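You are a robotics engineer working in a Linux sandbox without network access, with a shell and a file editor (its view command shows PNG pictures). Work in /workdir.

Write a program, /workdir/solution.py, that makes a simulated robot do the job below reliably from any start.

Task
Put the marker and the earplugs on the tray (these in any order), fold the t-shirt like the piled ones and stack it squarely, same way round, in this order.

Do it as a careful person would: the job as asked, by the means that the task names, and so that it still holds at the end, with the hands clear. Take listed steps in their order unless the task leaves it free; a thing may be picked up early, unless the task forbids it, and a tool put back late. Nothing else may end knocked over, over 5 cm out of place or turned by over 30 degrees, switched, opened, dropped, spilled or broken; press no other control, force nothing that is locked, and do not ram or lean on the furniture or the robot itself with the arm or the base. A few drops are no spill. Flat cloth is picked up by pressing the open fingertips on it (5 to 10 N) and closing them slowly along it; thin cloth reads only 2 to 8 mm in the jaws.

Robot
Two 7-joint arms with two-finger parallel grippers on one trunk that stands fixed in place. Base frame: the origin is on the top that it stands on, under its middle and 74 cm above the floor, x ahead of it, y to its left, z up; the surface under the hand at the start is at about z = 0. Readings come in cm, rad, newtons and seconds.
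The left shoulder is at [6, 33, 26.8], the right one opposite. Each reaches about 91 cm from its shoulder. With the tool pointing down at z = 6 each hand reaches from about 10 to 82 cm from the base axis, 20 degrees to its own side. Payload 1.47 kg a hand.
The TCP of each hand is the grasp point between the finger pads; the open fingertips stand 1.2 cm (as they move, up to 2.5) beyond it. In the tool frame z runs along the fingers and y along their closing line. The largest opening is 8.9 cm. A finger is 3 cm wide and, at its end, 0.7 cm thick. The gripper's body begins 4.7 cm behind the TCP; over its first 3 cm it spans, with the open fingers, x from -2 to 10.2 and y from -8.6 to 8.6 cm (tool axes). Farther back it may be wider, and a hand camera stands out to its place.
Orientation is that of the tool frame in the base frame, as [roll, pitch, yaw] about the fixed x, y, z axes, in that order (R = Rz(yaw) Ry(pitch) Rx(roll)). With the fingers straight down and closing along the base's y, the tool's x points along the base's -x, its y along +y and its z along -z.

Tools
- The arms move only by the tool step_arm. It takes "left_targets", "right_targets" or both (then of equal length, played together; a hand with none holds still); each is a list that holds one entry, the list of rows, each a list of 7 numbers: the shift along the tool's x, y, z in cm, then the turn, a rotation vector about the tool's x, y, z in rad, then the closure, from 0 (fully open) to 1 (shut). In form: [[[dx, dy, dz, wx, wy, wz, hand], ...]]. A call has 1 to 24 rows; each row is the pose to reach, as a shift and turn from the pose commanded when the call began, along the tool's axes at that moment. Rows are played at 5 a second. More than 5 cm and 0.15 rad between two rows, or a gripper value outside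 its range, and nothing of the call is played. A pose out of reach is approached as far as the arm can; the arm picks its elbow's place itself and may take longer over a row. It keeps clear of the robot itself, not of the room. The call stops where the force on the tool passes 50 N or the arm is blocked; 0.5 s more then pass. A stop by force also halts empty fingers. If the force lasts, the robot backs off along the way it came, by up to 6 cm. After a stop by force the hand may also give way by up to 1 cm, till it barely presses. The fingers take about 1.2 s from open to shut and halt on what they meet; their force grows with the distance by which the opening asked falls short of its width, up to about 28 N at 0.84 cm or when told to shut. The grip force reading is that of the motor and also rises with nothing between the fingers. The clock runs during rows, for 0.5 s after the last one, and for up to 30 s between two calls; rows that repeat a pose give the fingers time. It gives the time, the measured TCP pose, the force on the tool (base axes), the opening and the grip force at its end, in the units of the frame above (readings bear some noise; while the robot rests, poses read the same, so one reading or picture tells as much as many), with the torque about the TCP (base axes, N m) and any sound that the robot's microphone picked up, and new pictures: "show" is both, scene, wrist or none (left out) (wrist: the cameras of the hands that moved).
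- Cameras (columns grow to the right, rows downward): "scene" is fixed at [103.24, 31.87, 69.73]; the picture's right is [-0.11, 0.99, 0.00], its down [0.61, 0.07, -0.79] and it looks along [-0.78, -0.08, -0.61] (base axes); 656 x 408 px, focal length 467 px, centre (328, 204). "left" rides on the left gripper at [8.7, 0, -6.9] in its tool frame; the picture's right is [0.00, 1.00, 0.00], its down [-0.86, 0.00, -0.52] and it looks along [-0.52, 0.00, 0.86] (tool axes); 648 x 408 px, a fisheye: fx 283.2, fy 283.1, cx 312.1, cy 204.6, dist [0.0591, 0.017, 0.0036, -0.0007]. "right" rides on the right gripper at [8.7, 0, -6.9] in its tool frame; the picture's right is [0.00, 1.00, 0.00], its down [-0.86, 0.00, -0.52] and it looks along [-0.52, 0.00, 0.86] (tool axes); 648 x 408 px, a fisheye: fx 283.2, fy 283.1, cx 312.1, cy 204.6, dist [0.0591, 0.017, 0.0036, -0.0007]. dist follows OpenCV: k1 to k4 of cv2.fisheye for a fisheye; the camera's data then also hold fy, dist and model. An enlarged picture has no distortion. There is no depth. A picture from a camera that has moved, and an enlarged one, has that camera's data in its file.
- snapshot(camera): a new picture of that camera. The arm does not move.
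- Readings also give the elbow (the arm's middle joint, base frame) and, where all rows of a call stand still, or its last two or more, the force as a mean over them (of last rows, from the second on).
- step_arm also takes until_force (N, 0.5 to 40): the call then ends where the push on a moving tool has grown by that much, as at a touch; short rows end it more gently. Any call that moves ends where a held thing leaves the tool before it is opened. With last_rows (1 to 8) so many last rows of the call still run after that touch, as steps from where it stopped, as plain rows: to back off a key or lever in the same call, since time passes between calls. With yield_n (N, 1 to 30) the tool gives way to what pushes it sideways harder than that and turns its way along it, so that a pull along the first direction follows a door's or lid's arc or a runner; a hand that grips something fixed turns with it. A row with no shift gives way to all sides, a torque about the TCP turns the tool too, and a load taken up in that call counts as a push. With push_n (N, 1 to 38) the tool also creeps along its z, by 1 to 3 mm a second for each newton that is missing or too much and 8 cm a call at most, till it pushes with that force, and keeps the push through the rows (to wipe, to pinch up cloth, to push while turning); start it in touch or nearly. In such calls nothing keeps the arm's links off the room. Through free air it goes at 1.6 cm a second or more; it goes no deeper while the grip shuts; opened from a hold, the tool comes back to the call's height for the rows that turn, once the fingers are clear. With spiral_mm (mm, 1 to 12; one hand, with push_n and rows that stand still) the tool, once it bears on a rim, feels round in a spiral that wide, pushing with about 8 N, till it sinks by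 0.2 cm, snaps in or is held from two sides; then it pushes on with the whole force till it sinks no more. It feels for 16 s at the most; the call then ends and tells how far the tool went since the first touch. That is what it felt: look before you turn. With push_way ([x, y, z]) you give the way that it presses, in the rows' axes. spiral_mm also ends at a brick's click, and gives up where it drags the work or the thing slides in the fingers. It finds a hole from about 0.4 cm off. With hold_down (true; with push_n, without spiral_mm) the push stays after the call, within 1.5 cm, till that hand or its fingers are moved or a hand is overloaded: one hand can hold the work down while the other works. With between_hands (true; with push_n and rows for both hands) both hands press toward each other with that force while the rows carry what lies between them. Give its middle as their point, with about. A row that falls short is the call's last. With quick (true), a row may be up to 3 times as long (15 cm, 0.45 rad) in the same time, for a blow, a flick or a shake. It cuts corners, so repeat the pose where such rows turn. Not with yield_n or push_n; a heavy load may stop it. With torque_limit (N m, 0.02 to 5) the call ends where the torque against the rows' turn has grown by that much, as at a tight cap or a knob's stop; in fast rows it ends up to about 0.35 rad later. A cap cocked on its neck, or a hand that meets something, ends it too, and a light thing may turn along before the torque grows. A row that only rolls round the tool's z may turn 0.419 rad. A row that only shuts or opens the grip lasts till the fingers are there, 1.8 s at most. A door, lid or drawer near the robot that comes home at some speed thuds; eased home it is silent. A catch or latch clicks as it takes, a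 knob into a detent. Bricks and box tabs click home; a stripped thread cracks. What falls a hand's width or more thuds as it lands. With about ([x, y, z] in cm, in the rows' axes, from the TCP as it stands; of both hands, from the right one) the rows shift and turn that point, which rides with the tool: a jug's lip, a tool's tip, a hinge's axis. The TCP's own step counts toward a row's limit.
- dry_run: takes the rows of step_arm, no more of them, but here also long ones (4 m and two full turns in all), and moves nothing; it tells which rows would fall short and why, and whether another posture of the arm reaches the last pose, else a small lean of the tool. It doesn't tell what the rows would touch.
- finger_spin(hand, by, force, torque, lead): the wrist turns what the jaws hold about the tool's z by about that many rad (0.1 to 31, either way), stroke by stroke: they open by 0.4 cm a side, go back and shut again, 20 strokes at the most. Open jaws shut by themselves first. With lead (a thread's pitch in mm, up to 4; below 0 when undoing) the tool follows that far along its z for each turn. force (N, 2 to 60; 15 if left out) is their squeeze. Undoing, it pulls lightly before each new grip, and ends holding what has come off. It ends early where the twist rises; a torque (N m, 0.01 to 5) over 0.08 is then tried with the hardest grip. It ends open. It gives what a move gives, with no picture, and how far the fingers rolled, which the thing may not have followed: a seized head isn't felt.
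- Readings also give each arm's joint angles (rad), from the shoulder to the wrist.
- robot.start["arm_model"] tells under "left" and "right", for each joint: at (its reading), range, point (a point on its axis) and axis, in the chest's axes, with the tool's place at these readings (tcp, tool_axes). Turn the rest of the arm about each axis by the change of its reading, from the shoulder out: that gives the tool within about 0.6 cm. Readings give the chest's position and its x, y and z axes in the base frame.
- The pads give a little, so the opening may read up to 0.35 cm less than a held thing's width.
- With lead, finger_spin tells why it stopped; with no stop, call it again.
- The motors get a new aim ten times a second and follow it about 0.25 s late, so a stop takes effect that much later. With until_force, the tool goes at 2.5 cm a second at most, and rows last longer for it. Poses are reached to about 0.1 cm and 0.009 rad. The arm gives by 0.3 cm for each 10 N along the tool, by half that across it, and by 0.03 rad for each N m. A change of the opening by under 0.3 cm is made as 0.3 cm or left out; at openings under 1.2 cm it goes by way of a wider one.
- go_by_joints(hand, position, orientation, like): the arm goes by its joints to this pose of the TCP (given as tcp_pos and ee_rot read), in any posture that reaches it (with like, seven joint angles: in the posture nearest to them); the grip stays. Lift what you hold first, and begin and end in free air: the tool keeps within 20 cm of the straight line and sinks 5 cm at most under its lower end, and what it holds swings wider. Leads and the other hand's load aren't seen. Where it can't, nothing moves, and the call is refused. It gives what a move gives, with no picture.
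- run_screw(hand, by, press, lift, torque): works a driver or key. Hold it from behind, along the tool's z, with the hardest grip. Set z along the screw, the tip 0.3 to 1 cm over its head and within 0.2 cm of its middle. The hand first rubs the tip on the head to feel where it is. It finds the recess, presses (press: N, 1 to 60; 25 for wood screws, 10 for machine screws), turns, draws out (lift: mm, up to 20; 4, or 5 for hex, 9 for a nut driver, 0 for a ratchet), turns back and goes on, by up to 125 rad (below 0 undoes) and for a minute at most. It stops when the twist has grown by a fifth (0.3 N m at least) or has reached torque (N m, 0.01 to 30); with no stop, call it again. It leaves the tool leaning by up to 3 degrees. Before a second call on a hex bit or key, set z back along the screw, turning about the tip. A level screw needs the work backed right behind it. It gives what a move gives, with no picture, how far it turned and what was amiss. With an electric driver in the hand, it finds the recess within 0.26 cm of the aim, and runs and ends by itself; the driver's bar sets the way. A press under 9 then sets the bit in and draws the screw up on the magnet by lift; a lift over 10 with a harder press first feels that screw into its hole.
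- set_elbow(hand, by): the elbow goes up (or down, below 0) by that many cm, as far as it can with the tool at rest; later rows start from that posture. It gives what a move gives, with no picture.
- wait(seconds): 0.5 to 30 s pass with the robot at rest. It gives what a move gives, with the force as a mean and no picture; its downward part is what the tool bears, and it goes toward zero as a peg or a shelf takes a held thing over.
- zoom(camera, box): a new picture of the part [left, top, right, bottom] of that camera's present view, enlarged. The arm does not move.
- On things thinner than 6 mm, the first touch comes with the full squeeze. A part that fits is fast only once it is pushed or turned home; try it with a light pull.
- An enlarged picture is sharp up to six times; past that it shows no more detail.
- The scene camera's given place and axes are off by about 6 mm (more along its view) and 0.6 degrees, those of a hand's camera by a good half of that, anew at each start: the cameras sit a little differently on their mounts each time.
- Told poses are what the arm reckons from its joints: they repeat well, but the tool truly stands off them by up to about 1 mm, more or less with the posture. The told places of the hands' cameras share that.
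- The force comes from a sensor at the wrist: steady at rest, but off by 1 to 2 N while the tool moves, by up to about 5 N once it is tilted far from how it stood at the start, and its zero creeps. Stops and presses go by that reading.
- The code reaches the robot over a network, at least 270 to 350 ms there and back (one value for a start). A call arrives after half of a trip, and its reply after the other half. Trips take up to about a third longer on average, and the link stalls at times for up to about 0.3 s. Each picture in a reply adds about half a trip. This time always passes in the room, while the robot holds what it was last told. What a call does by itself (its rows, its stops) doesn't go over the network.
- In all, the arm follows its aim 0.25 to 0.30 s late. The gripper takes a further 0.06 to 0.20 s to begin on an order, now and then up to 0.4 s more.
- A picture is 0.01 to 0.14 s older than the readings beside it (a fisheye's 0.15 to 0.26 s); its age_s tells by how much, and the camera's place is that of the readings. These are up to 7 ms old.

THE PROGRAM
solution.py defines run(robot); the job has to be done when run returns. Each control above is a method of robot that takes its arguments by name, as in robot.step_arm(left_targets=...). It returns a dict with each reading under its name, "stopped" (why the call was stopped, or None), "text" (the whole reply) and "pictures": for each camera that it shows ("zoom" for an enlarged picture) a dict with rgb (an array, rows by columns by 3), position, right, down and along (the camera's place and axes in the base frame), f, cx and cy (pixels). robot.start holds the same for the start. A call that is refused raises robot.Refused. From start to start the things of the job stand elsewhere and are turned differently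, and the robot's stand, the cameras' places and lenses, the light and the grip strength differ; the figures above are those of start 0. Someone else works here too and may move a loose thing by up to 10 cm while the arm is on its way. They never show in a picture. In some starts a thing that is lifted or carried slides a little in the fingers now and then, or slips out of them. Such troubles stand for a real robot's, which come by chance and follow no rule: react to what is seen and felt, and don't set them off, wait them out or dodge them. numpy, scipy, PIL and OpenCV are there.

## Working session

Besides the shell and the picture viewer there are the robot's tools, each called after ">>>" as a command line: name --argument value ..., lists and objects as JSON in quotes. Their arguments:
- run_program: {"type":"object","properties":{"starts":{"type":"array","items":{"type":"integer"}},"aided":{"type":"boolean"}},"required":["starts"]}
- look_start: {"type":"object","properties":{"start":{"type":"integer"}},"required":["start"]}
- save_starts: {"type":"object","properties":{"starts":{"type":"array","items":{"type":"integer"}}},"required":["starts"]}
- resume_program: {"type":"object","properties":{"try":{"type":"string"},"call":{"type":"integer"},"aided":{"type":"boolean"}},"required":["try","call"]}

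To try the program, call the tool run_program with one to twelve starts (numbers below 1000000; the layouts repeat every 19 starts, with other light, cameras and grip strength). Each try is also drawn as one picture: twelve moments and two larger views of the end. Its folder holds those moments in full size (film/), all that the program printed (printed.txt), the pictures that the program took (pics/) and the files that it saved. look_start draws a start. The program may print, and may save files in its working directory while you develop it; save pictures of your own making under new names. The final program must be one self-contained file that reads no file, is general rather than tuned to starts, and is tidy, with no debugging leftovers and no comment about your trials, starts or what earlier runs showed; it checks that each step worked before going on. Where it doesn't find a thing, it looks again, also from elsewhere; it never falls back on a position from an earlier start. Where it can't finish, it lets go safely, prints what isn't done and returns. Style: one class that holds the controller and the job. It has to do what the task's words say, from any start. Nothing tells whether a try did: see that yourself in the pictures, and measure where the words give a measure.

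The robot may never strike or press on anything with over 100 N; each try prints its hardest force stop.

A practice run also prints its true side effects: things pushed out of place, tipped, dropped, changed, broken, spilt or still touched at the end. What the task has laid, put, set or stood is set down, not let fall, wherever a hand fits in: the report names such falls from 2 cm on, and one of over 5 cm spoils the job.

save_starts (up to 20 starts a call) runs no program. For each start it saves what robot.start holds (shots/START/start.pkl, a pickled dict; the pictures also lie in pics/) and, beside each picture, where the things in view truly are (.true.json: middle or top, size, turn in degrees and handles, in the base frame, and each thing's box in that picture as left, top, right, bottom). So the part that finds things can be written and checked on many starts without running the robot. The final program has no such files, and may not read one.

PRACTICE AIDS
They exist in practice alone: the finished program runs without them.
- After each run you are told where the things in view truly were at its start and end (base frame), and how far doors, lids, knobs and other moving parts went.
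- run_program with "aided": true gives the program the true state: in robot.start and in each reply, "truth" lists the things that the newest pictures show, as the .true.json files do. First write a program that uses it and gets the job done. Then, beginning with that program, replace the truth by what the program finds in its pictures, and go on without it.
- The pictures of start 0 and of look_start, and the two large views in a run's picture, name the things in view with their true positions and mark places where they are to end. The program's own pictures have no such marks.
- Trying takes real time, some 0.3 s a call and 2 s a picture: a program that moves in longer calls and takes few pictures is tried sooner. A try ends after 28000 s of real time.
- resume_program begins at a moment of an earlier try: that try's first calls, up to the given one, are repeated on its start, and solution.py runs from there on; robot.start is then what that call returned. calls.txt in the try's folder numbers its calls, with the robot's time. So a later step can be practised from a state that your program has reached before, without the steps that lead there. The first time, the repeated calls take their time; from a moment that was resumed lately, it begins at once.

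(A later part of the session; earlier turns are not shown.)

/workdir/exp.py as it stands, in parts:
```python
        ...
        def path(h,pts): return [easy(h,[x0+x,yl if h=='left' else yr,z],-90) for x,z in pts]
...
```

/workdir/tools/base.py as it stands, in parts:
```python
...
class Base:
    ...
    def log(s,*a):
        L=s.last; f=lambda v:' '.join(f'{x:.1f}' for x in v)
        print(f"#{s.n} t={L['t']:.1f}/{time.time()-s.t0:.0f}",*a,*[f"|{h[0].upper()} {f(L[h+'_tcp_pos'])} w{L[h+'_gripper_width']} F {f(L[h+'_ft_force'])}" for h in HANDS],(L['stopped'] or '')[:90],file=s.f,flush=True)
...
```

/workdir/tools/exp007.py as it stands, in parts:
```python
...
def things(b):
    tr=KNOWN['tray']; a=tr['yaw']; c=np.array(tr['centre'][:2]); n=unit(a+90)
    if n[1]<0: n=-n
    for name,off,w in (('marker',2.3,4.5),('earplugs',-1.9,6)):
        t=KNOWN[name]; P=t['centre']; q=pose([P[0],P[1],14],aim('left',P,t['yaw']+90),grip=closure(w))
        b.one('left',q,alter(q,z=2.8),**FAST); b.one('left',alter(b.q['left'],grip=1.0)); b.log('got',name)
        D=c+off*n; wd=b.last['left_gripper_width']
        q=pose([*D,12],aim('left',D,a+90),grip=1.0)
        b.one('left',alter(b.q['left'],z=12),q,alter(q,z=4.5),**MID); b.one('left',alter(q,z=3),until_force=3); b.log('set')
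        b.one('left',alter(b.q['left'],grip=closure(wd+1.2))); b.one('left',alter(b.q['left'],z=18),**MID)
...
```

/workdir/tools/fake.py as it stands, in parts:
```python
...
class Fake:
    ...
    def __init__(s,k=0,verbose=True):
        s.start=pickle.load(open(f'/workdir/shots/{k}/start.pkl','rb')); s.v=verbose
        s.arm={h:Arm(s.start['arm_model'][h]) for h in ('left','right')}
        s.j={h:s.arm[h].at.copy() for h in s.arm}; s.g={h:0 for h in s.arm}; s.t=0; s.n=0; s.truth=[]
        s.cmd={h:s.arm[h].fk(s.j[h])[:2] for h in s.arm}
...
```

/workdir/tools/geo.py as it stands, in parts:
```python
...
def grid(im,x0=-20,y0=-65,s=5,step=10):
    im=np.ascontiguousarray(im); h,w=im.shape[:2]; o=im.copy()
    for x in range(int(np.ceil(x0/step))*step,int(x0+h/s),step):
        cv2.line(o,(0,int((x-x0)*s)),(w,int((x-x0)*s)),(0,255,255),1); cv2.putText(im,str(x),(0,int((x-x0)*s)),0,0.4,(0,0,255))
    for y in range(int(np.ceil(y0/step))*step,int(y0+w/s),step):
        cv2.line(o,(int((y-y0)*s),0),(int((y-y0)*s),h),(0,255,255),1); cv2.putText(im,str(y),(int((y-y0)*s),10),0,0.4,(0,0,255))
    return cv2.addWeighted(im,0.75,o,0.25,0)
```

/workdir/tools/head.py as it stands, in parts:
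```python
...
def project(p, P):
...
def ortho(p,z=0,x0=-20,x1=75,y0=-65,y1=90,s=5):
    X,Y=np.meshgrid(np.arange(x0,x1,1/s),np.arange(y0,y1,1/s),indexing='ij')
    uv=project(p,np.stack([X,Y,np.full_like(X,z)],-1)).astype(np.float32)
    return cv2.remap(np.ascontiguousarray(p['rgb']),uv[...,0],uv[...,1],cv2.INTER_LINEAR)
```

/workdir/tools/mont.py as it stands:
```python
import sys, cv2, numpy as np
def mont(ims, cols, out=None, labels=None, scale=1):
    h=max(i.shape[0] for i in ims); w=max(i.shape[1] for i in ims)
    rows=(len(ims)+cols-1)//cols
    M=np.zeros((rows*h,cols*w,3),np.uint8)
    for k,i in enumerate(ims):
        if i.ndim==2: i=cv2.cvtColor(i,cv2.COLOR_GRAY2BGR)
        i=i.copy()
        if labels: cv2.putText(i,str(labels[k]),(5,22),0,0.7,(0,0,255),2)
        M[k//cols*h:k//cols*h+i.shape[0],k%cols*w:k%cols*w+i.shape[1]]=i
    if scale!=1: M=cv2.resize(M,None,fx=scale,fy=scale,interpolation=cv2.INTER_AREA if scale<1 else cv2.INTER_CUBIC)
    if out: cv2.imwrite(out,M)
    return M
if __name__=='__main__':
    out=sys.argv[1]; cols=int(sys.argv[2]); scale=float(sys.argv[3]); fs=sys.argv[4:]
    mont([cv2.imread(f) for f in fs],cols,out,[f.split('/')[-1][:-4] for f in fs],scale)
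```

View /workdir/view/c.png

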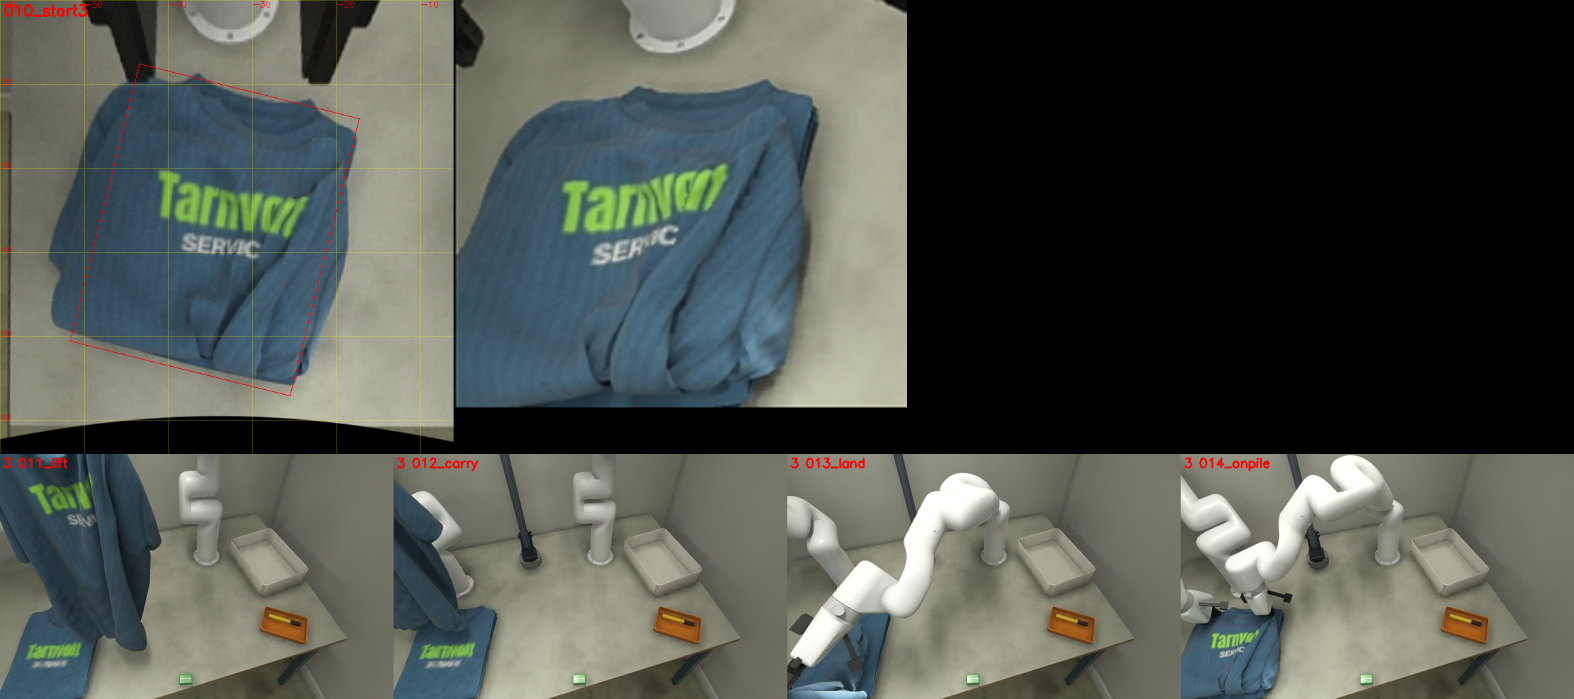

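```bash
cd /workdir && python3 - <<'E'
import pickle,glob,json,numpy as np
for f in ['runs/008_start3/018_end.pkl','runs/009_start3/022_end.pkl','runs/007_start6/056_packet.pkl','runs/007_start6/047_half.pkl','runs/008_start3/007_strip.pkl']:
    for t in pickle.load(open(f,'rb'))['truth']:
        if t['name']=='blue t-shirt':
            C=np.array(t['corners']); print(f,t['top_z'],t['centre'],C.tolist(),np.linalg.norm(C[:,:2]-np.roll(C[:,:2],1,0),axis=1).round(1))
for k in range(19):
    T=sum([json.load(open(f'shots/{k}/pics/000_{c}.true.json'))['things'] for c in ('scene','left','right')],[])
    P=[t for t in T if 'folded' in t['name'] and t['centre'][2]>2]
    if not P: print(k,'-'); continue
    t=P[0]; pc=np.array(t['centre'][:2]); a=np.radians(90+(t['yaw']-90+90)%180-90); n=np.array([np.cos(a),np.sin(a)]); v=np.array([n[1],-n[0]])
    A=pc-9.5*v-17*n; B=pc+17*v+9.5*n; F=pc+15.5*v-15*n
    print(k,pc,round(np.degrees(a)),'G near',A.round(),round(np.linalg.norm(A-[6,33])),'far',round(np.linalg.norm(F-[6,33])),'M',B.round(),round(np.linalg.norm(B-[6,33])))
E
python3 - <<'E'
import sys,glob,pickle; sys.path.insert(0,'/workdir/tools')
from mont import *; from geo import *
ims=[]
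for f,c in (('007_start6/056_packet','right'),('007_start6/047_half','left'),('007_start0/*_half','left'),('007_start2/*_half','left'),('007_start4/*_half','left'),('007_start8/*_half','left')):
  for g in glob.glob(f'/workdir/runs/{f}.pkl'):
    D=pickle.load(open(g,'rb')); ims.append(grid(ortho(D['pictures'][c],1,15,66,-20,46,9)[:,:,::-1],15,-20,9))
mont(ims,3,'/workdir/view/a.png')
E
```

```text
runs/008_start3/018_end.pkl 9.4 [40.4, -35.7, 5.7] [[57.5, -27.4, 5.5], [29.1, -19.5, 4.6], [22.9, -45.1, 4.3], [51.6, -52.5, 3.8]] [25.8 29.5 26.3 29.6]
runs/009_start3/022_end.pkl 10.3 [43.0, -35.6, 6.0] [[57.8, -27.1, 4.8], [31.5, -21.3, 5.6], [22.1, -42.6, 4.1], [52.6, -51.9, 6.6]] [25.3 26.9 23.3 31.9]
runs/007_start6/056_packet.pkl 5.9 [42.8, 7.9, 1.4] [[59.5, -3.6, 0.9], [58.5, 17.2, 4.3], [24.1, 21.2, 0.3], [26.9, -4.6, 1.9]] [32.6 20.8 34.6 26. ]
runs/007_start6/047_half.pkl 5.8 [43.9, 17.6, 1.0] [[59.6, -6.8, 1.2], [58.6, 42.0, 2.8], [33.3, 42.3, 0.3], [29.3, -6.2, 0.7]] [30.3 48.8 25.3 48.7]
runs/008_start3/007_strip.pkl 5.4 [42.8, 6.3, 1.2] [[56.8, -27.1, 2.8], [50.6, 37.1, 2.7], [29.1, 34.5, 1.8], [29.0, -29.9, 4.2]] [27.9 64.5 21.7 64.4]
0 -
1 [ 35.9 -28.2] 85 G near [ 25. -44.] 80 far 89 M [ 54. -20.] 71
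2 -
3 -
4 -
5 [ 39.6 -28.2] 99 G near [ 33. -46.] 84 far 90 M [ 55. -16.] 69
6 [ 37.3 -23.9] 106 G near [ 33. -43.] 80 far 84 M [ 51. -10.] 62
7 [ 42.1 -27.8] 92 G near [ 33. -45.] 83 far 92 M [ 59. -18.] 73
8 -
9 -
10 -
11 -
12 -
13 -
14 -
15 -
16 -
17 -
18 -
```

View /workdir/view/a.png

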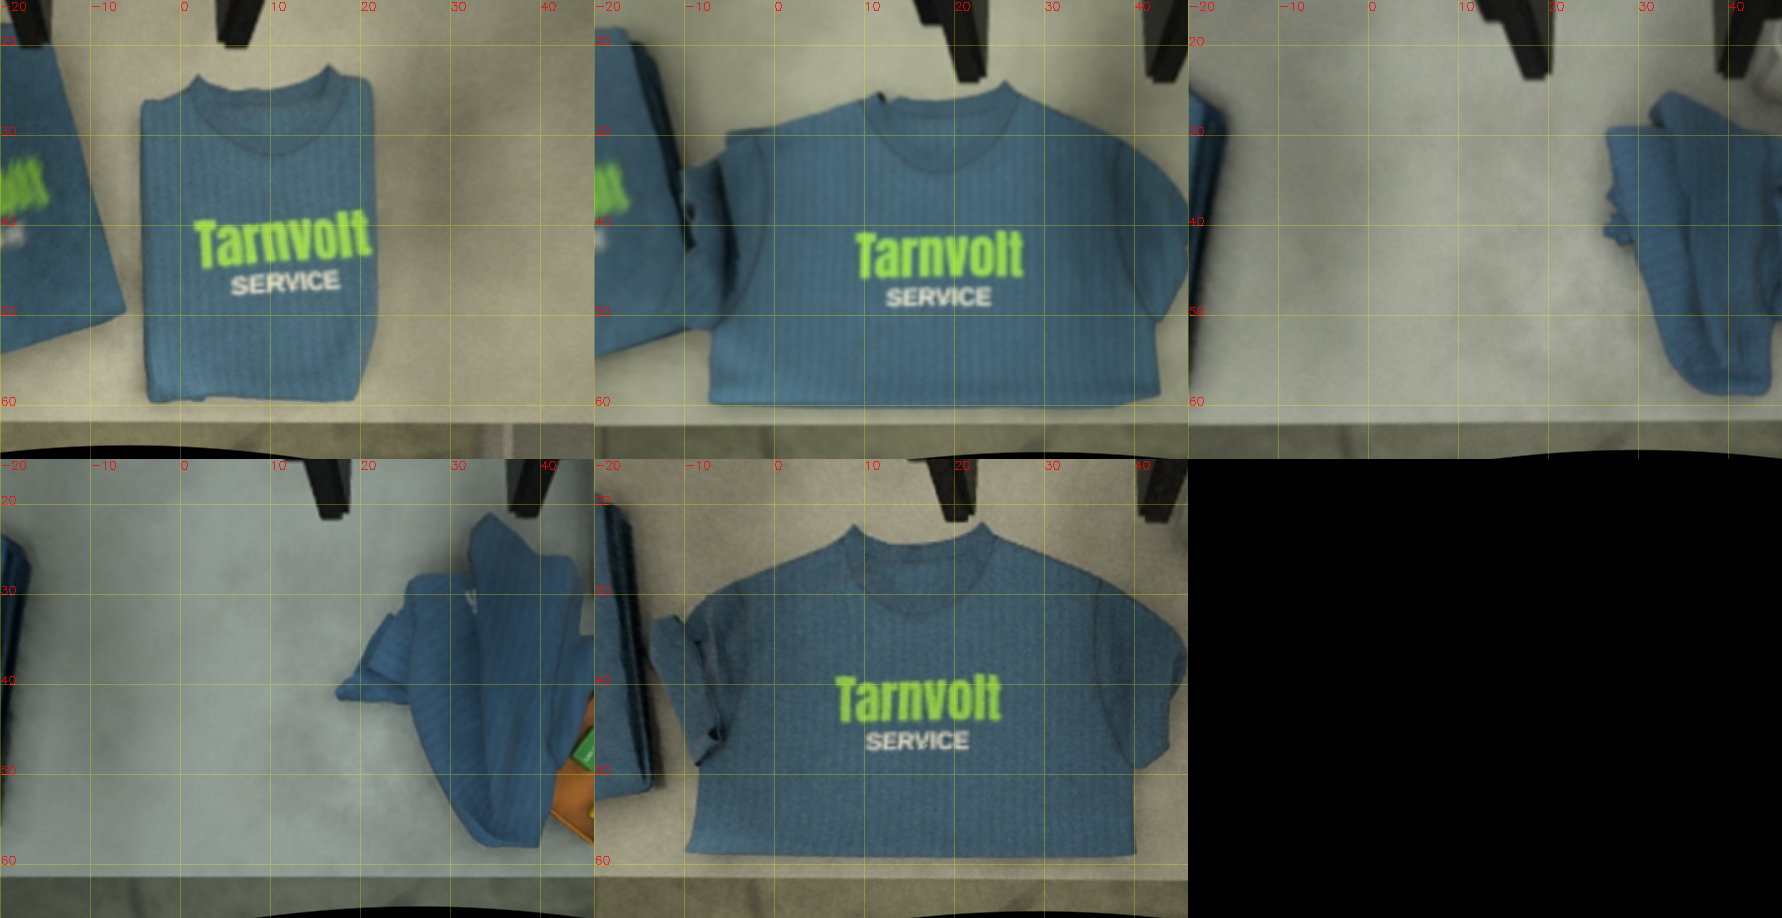

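```bash
cd /workdir && python3 - <<'E'
import sys,glob,pickle; sys.path.insert(0,'/workdir/tools')
from mont import *; from geo import *
ims=[];L=[]
for k in (0,1,2,3,4,6,8,11,7):
  for g in glob.glob(f'/workdir/runs/007_start{k}/*_Tlay.pkl'):
    D=pickle.load(open(g,'rb')); a=ortho(D['pictures']['left'],0.5,12,72,-28,56,7); b=ortho(D['pictures']['right'],0.5,12,72,-28,56,7); a[:,:280]=b[:,:280]
    ims.append(grid(a[:,:,::-1],12,-28,7)); L.append(k)
  for g in glob.glob(f'/workdir/runs/007_start{k}/*_T.pkl'):
    D=pickle.load(open(g,'rb')); t=[t for t in D['truth'] if t['name']=='blue t-shirt'][0]; print(k,t['own_corners'],t['neck'],D['q']['left'][:3].round(1),D['q']['right'][:3].round(1))
mont(ims,3,'/workdir/view/a.png',L)
E
```

```text
0 [[54.1, -10.0, 12.8], [52.1, 32.4, 12.9], [53.7, 48.9, 65.9], [53.5, -17.5, 63.8]] [54.8, 15.1, 50.0] [51.9 48.6 66. ] [ 52.1 -18.2  65.6]
1 [[55.0, -7.9, 11.1], [51.5, 37.1, 11.8], [54.0, 50.6, 65.5], [54.1, -18.9, 64.4]] [57.4, 15.7, 51.7] [51.7 50.2 66.1] [ 52.  -19.4  65.6]
2 [[53.1, -11.6, 14.1], [52.7, 31.6, 13.9], [54.3, 49.4, 64.7], [53.5, -18.0, 63.4]] [55.3, 14.3, 49.6] [51.8 49.  65.8] [ 52.2 -18.7  65.6]
3 [[55.1, -12.8, 13.2], [53.2, 32.1, 12.3], [54.6, 46.4, 65.8], [53.8, -20.4, 63.4]] [55.8, 11.9, 50.1] [52.1 46.2 66. ] [ 52.  -21.2  65.5]
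4 [[54.5, -15.6, 14.0], [53.3, 28.1, 13.0], [54.2, 45.5, 64.2], [54.3, -22.3, 63.6]] [54.9, 9.8, 48.5] [52.  44.9 65.9] [ 52.2 -22.9  65.6]
6 [[53.2, -11.4, 13.6], [52.7, 33.6, 12.5], [54.4, 48.8, 65.7], [57.8, -16.5, 62.7]] [55.5, 15.0, 49.2] [52.  48.6 65.9] [ 52.  -18.4  65.4]
8 [[53.0, -6.9, 11.4], [52.5, 36.2, 12.2], [54.6, 51.3, 65.1], [52.0, -20.2, 63.7]] [55.1, 15.4, 51.3] [51.8 50.8 65.9] [ 51.8 -20.8  66. ]
11 [[53.1, -6.3, 10.2], [52.4, 37.3, 12.2], [54.2, 50.8, 65.3], [52.3, -19.7, 63.7]] [56.0, 15.9, 51.5] [51.9 50.4 66.1] [ 52.1 -20.3  66. ]
7 [[51.5, -13.7, 30.8], [52.8, 19.2, 23.4], [54.4, 46.5, 65.4], [55.9, -14.6, 64.3]] [57.7, 13.4, 47.7] [52.  46.2 66.2] [ 52.3 -16.   65.7]
```

View /workdir/view/a.png

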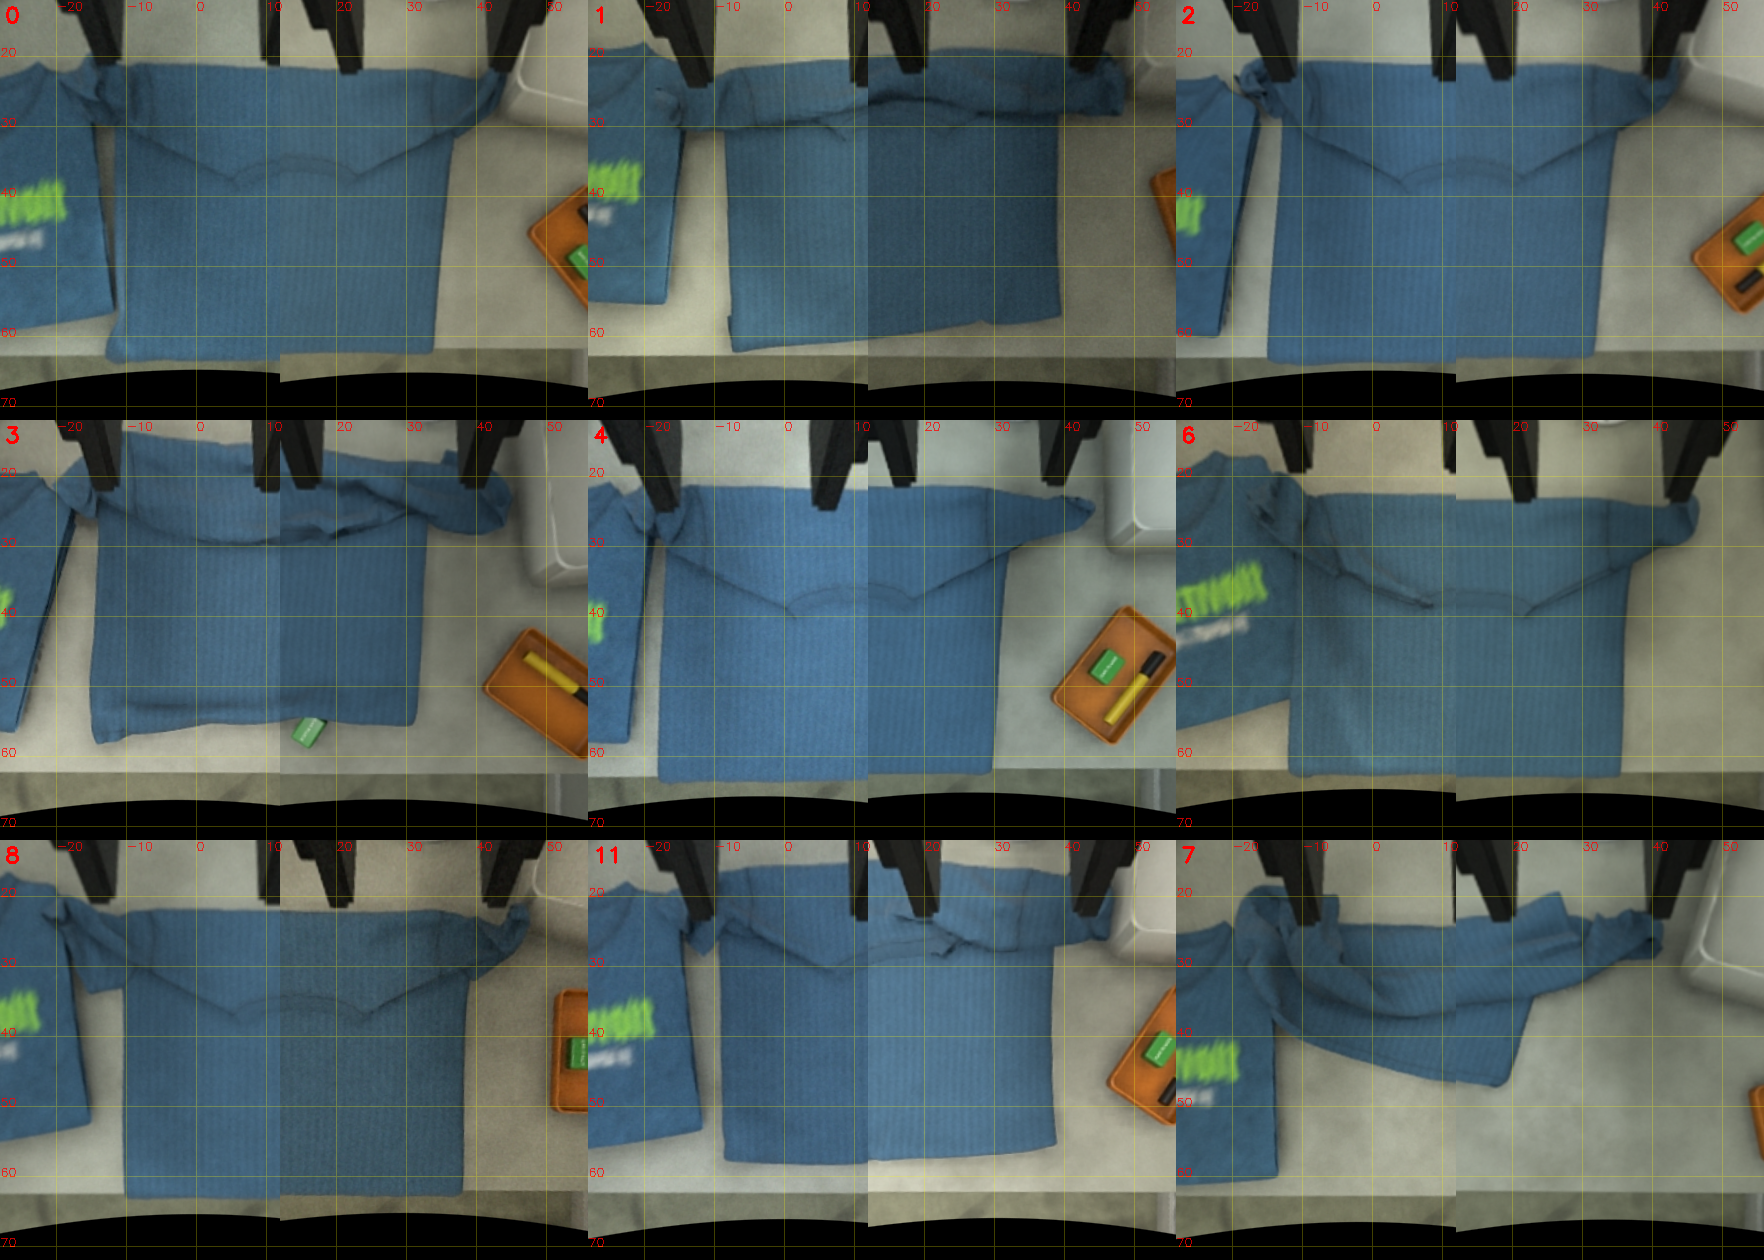

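```bash
cd /workdir && python3 - <<'E'
import sys,glob,pickle; sys.path.insert(0,'/workdir/tools')
from mont import *; from geo import *
ims=[];L=[]
for k in range(12):
    D=pickle.load(open(glob.glob(f'/workdir/runs/007_start{k}/*_hang.pkl')[0],'rb')); t=[t for t in D['truth'] if t['name']=='blue t-shirt'][0]; C=np.array(t['own_corners']); print(k,t['own_corners'],t['neck'])
    s=D['pictures']['scene']; im=np.ascontiguousarray(s['rgb'][:,:,::-1])
    for c,col in zip(C,[(0,0,255),(0,0,255),(0,255,255),(0,255,255)]): cv2.circle(im,tuple(project(s,c).astype(int)),3,col,1)
    uv=project(s,[42,2,25]).astype(int); im=cv2.copyMakeBorder(im,200,200,200,200,0)[uv[1]+90:uv[1]+300,uv[0]+100:uv[0]+300]; ims.append(cv2.resize(im,None,fx=1.55,fy=1.55)); L.append(k)
for k in range(12):
    D=pickle.load(open(glob.glob(f'/workdir/runs/007_start{k}/*_laid.pkl')[0],'rb')); t=[t for t in D['truth'] if t['name']=='blue t-shirt'][0]; C=np.array(t['own_corners'])
    im=np.ascontiguousarray(ortho(D['pictures']['right'],1,20,62,-15,25,7.75)[:,:,::-1])
    for c,col in zip(C,[(0,0,255),(0,0,255),(0,255,255),(0,255,255)]): cv2.circle(im,(int((c[1]+15)*7.75),int((c[0]-20)*7.75)),4,col,1)
    ims.append(im); L.append(k)
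mont(ims,6,'/workdir/view/a.png',L)
E
```

```text
0 [[48.4, 3.7, 14.3], [42.6, -6.5, 36.6], [41.3, -0.4, 93.1], [44.0, -7.3, 23.7]] [34.1, 1.6, 57.6]
1 [[41.5, 10.3, 14.9], [48.6, -0.9, 37.3], [41.2, -1.0, 93.6], [49.6, -1.3, 23.8]] [37.9, -8.6, 57.4]
2 [[42.3, 3.8, 13.9], [47.6, -6.1, 36.8], [42.0, -2.1, 93.2], [50.9, -6.8, 23.4]] [36.9, -11.4, 56.7]
3 [[37.5, 7.6, 15.0], [47.6, 0.1, 37.4], [40.8, -1.1, 93.9], [48.1, 1.1, 23.8]] [38.9, -8.6, 57.0]
4 [[37.4, 7.2, 13.4], [45.1, -3.6, 35.5], [42.5, -2.0, 92.6], [41.8, -7.8, 21.6]] [36.8, 3.5, 55.3]
5 [[43.4, 9.9, 15.0], [47.4, -1.8, 37.5], [40.5, -0.9, 93.7], [48.0, -1.7, 23.8]] [36.1, -6.1, 57.3]
6 [[39.3, 9.3, 14.7], [47.3, 1.2, 37.6], [40.7, -1.0, 93.6], [47.0, 1.1, 23.8]] [38.7, -8.6, 57.2]
7 [[40.0, 9.9, 14.7], [48.0, -0.2, 37.6], [41.7, -1.3, 93.3], [48.0, 1.4, 23.5]] [38.9, -8.3, 56.5]
8 [[49.0, 2.8, 13.7], [41.7, -6.7, 36.4], [42.2, -1.7, 93.6], [42.7, -7.8, 22.5]] [35.1, 3.1, 56.4]
9 [[36.1, 1.2, 13.0], [46.9, -4.3, 35.7], [41.9, -2.4, 93.0], [43.2, -10.5, 21.9]] [35.6, 2.1, 55.2]
10 [[31.4, 2.4, 12.7], [45.5, 3.8, 36.1], [41.8, -2.2, 92.1], [43.1, 6.3, 21.5]] [47.1, -7.7, 54.1]
11 [[47.6, 4.1, 15.1], [41.8, -6.4, 37.6], [41.4, -1.0, 93.7], [44.0, -6.6, 24.3]] [33.9, 1.4, 58.1]
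```

View /workdir/view/a.png

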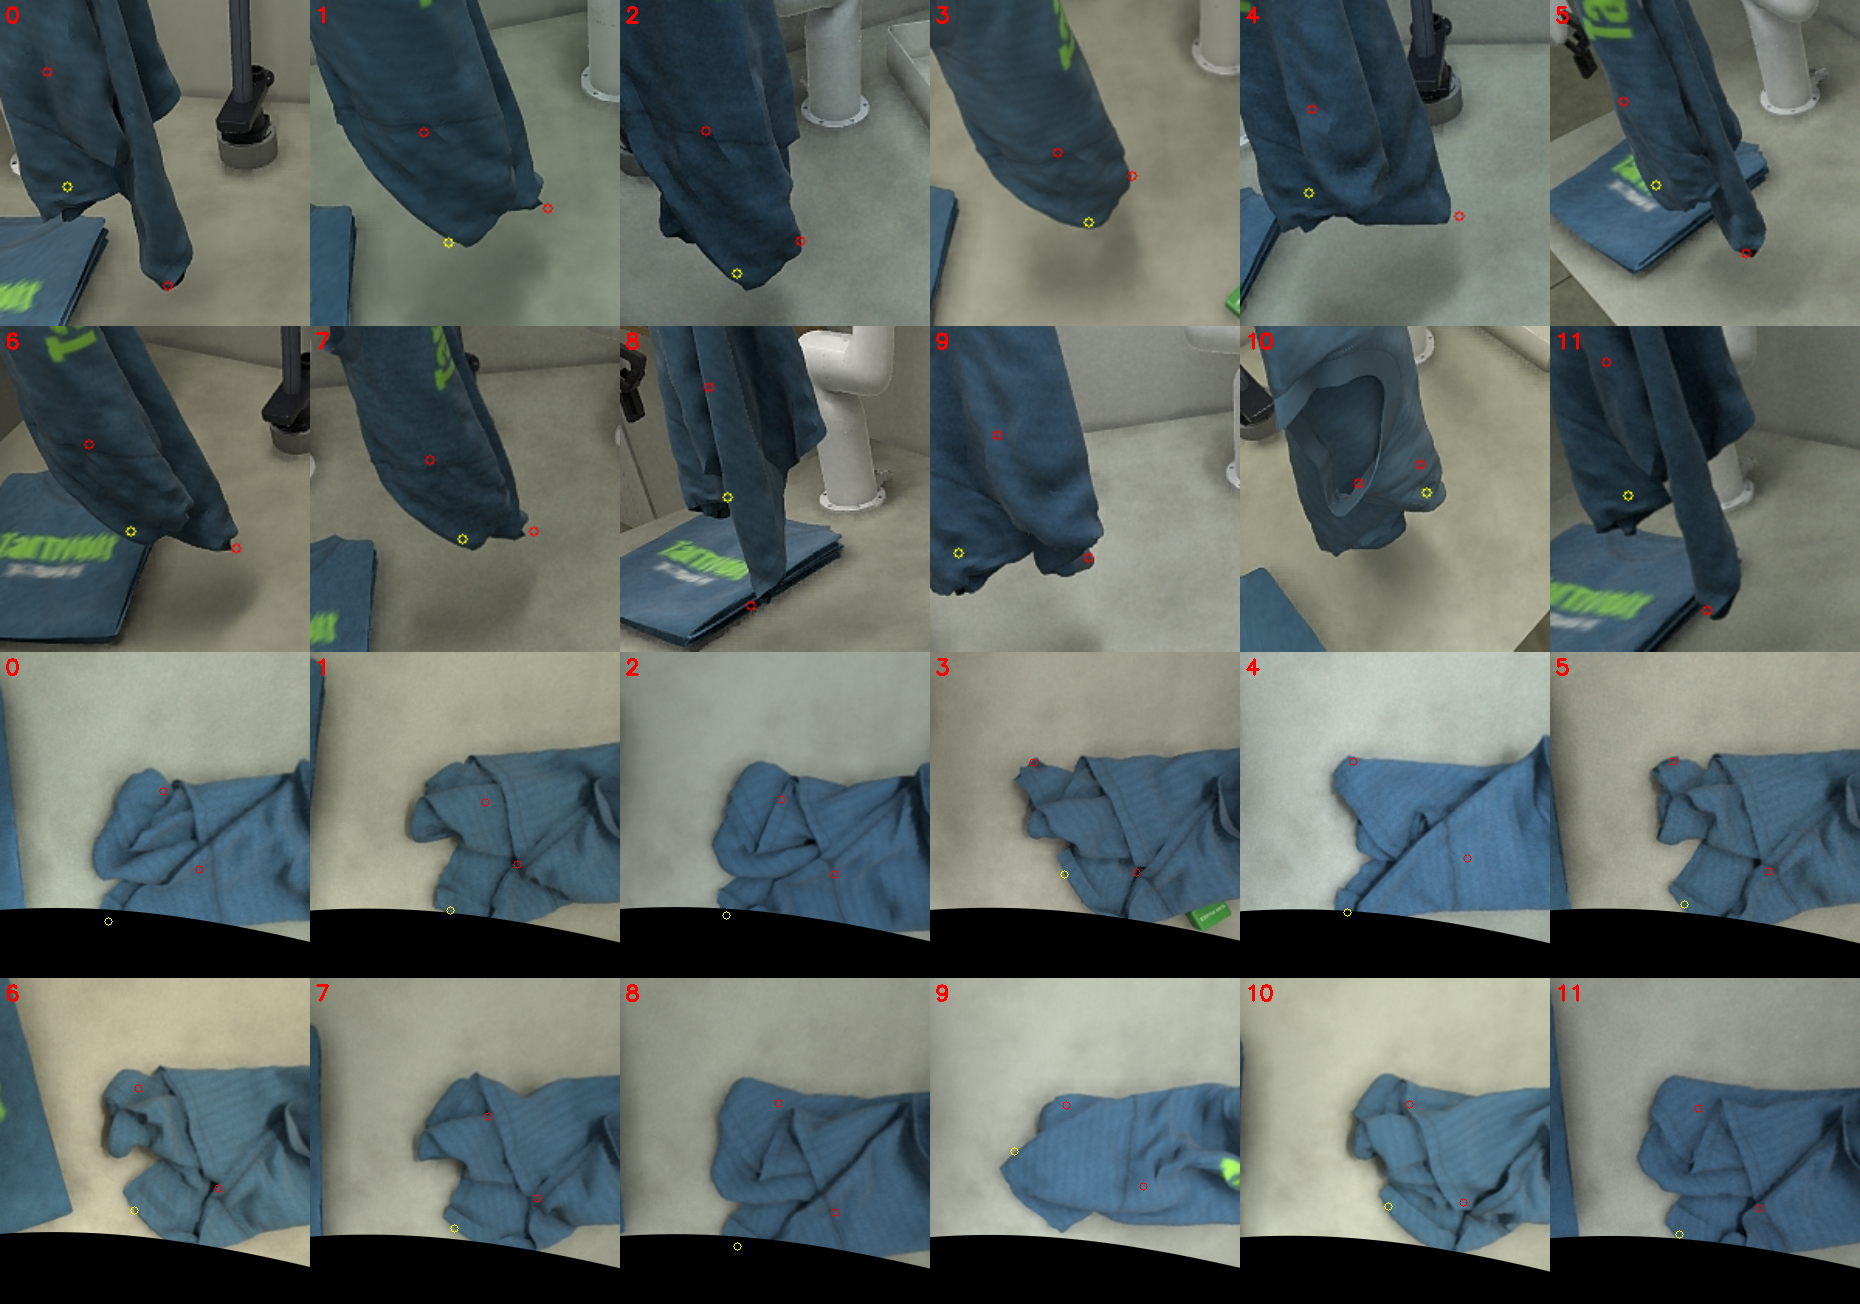

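```bash
cd /workdir && python3 - <<'E'
import sys,glob,pickle,json; sys.path.insert(0,'/workdir/tools')
from mont import *; from geo import *
ims=[];L=[]
for k in (0,2,4,8,1,3,5,6):
    D=pickle.load(open(glob.glob(f'/workdir/runs/007_start{k}/*_start.pkl')[0],'rb')); t=[t for t in D['truth'] if t['name']=='blue t-shirt'][0]; C=np.array(t['own_corners'])
    S=pickle.load(open(f'shots/{k}/start.pkl','rb'))
    for p in (D['pictures']['left'],S['pictures']['right']):
        y0=t['centre'][1]-20
        im=np.ascontiguousarray(ortho(p,0.5,8,48,y0,y0+40,5.8)[:,:,::-1])
        for c,col in zip(C,[(0,0,255),(0,0,255),(0,255,255),(0,255,0)]): cv2.circle(im,(int((c[1]-y0)*5.8),int((c[0]-8)*5.8)),4,col,1)
        ims.append(im); L.append(k)
mont(ims,8,'/workdir/view/a.png',L)
for k in range(12):
    D=pickle.load(open(glob.glob(f'/workdir/runs/007_start{k}/*_start.pkl')[0],'rb')); out=[]
    for c in ('left','right','scene'):
        p=D['pictures'][c]; im=np.log(cv2.blur(p['rgb'].astype(np.float32),(2,2))+4)
        def at(P):
            uv=project(p,P).round().astype(int).reshape(-1,2); uv=uv[(uv[:,0]>=0)&(uv[:,0]<648)&(uv[:,1]>=0)&(uv[:,1]<408)]
            if not len(uv): return np.full(3,np.nan)
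            v=im[uv[:,1],uv[:,0]]; return np.median(np.c_[v[:,2]-v[:,0],v[:,1]-v[:,0],v[:,1]],0)
        tb=at([[46,y,0] for y in range(-5,40)]); row=f'{c[0]} T{np.round(tb,2)}'
        for t in D['truth']:
            n=t['name']; P=np.array(t['centre'],float); a=np.radians(t.get('yaw',0)); u=np.array([np.cos(a),np.sin(a),0])
            if c=='left' and n in('tray','earplugs','marker'):
                v=at([P+u*s+[0,0,0.7] for s in np.linspace(-2,2,9)])-tb; row+=f' {n[0]}{np.round(v,2)}'
            if 'folded' in n and P[2]>2 and c!='left':
                w=np.array([u[1],-u[0],0]); v=at([P+u*s+w*13+[0,0,1] for s in np.linspace(-9,9,9)])-tb; row+=f' blue{np.round(v,2)}'
        out.append(row)
    print(k,' | '.join(out).replace('  ',' '))
E
```

```text
0 l T[-0.14 -0.  5.03] m[-0.31 -0.06 -0.18] t[-1.42 -0.55 -0.49] e[0.05 0.39 0.07] | r T[-0.07 0.04 5.12] blue[ 0.71 0.4 -0.46] | s T[-0.13 0.  5.1 ] blue[ 0.61 0.33 -0.43]
1 l T[-0.12 0.01 4.95] m[-1.28 -0.16 0.05] t[-1.51 -0.56 -0.55] e[0.1 0.06 0.41] | r T[-0.14 0.01 5.01] blue[ 0.72 0.4 -0.55] | s T[-0.03 0.08 5.06] blue[ 0.66 0.36 -0.41]
2 l T[-0.07 0.02 5.09] m[-1.29 -0.17 0.12] t[-1.3 -0.54 -0.47] e[0.06 0.22 0.24] | r T[-0.03 0.04 5.06] blue[ 0.73 0.41 -0.66] | s T[0.  0.07 5.01] blue[nan nan nan]
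3 l T[-0.07 0.02 5.03] m[-1.14 -0.16 -0.06] t[-1.32 -0.54 -0.49] e[0.07 0.18 0.28] | r T[-0.11 -0.01 5.13] blue[ 0.7  0.39 -0.6 ] | s T[-0.13 -0.  5.12] blue[ 0.69 0.38 -0.56]
4 l T[0.01 0.07 5.12] m[-1.14 -0.16 0.06] t[-1.11 -0.51 -0.45] e[0.06 0.05 0.4 ] | r T[-0.01 0.05 5.21] blue[ 0.72 0.41 -0.64] | s T[0.01 0.07 5.14] blue[ 0.66 0.37 -0.63]
5 l T[-0.05 0.03 5.17] m[-0.91 -0.15 0.1 ] t[-1.29 -0.53 -0.48] e[ 0.05 -0.03 0.38] | r T[-0.11 0.01 5.17] blue[ 0.71 0.38 -0.54] | s T[-0.06 0.03 5.12] blue[ 0.63 0.34 -0.48]
6 l T[-0.14 0.01 5.21] m[-0.65 -0.1  0.01] t[-1.52 -0.55 -0.54] e[0.08 0.14 0.26] | r T[-0.2 -0.02 5.19] blue[ 0.71 0.39 -0.57] | s T[-0.16 -0.02 5.05] blue[ 0.63 0.34 -0.58]
7 l T[-0.05 0.04 5.04] m[-0.91 -0.15 0.17] t[-1.46 -0.56 -0.5 ] e[0.05 0.44 0.04] | r T[-0.11 0.01 5.1 ] blue[ 0.71 0.4 -0.51] | s T[-0.12 0.01 4.96] blue[ 0.68 0.38 -0.52]
8 l T[-0.18 -0.03 5.07] m[-0.79 -0.12 0.04] t[-1.29 -0.55 -0.49] e[0.05 0.38 0.09] | r T[-0.08 0.02 5.03] blue[ 0.72 0.4 -0.56] | s T[-0.12 -0.01 5.12] blue[ 0.52 0.26 -0.41]
9 l T[-0.05 0.02 5.16] m[-1.26 -0.16 -0.11] t[-1.47 -0.55 -0.51] e[0.07 0.17 0.2 ] | r T[-0.06 0.02 5.32] blue[ 0.71 0.4 -0.62] | s T[-0.05 0.02 5.23] blue[ 0.64 0.34 -0.52]
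10 l T[-0.1  0.02 5.13] m[-0.  -0.  -0.01] t[-1.2 -0.51 -0.47] e[0.1 0.01 0.39] | r T[-0.12 0.01 5.16] blue[ 0.72 0.41 -0.54] | s T[-0.14 -0.  5.17] blue[nan nan nan]
11 l T[-0.1 -0.  5.3] m[-0.93 -0.12 0.11] t[-1.28 -0.53 -0.53] e[0.05 0.25 0.19] | r T[-0.04 0.03 5.03] blue[ 0.72 0.4 -0.48] | s T[-0.07 0.03 5.01] blue[ 0.6  0.31 -0.47]
```

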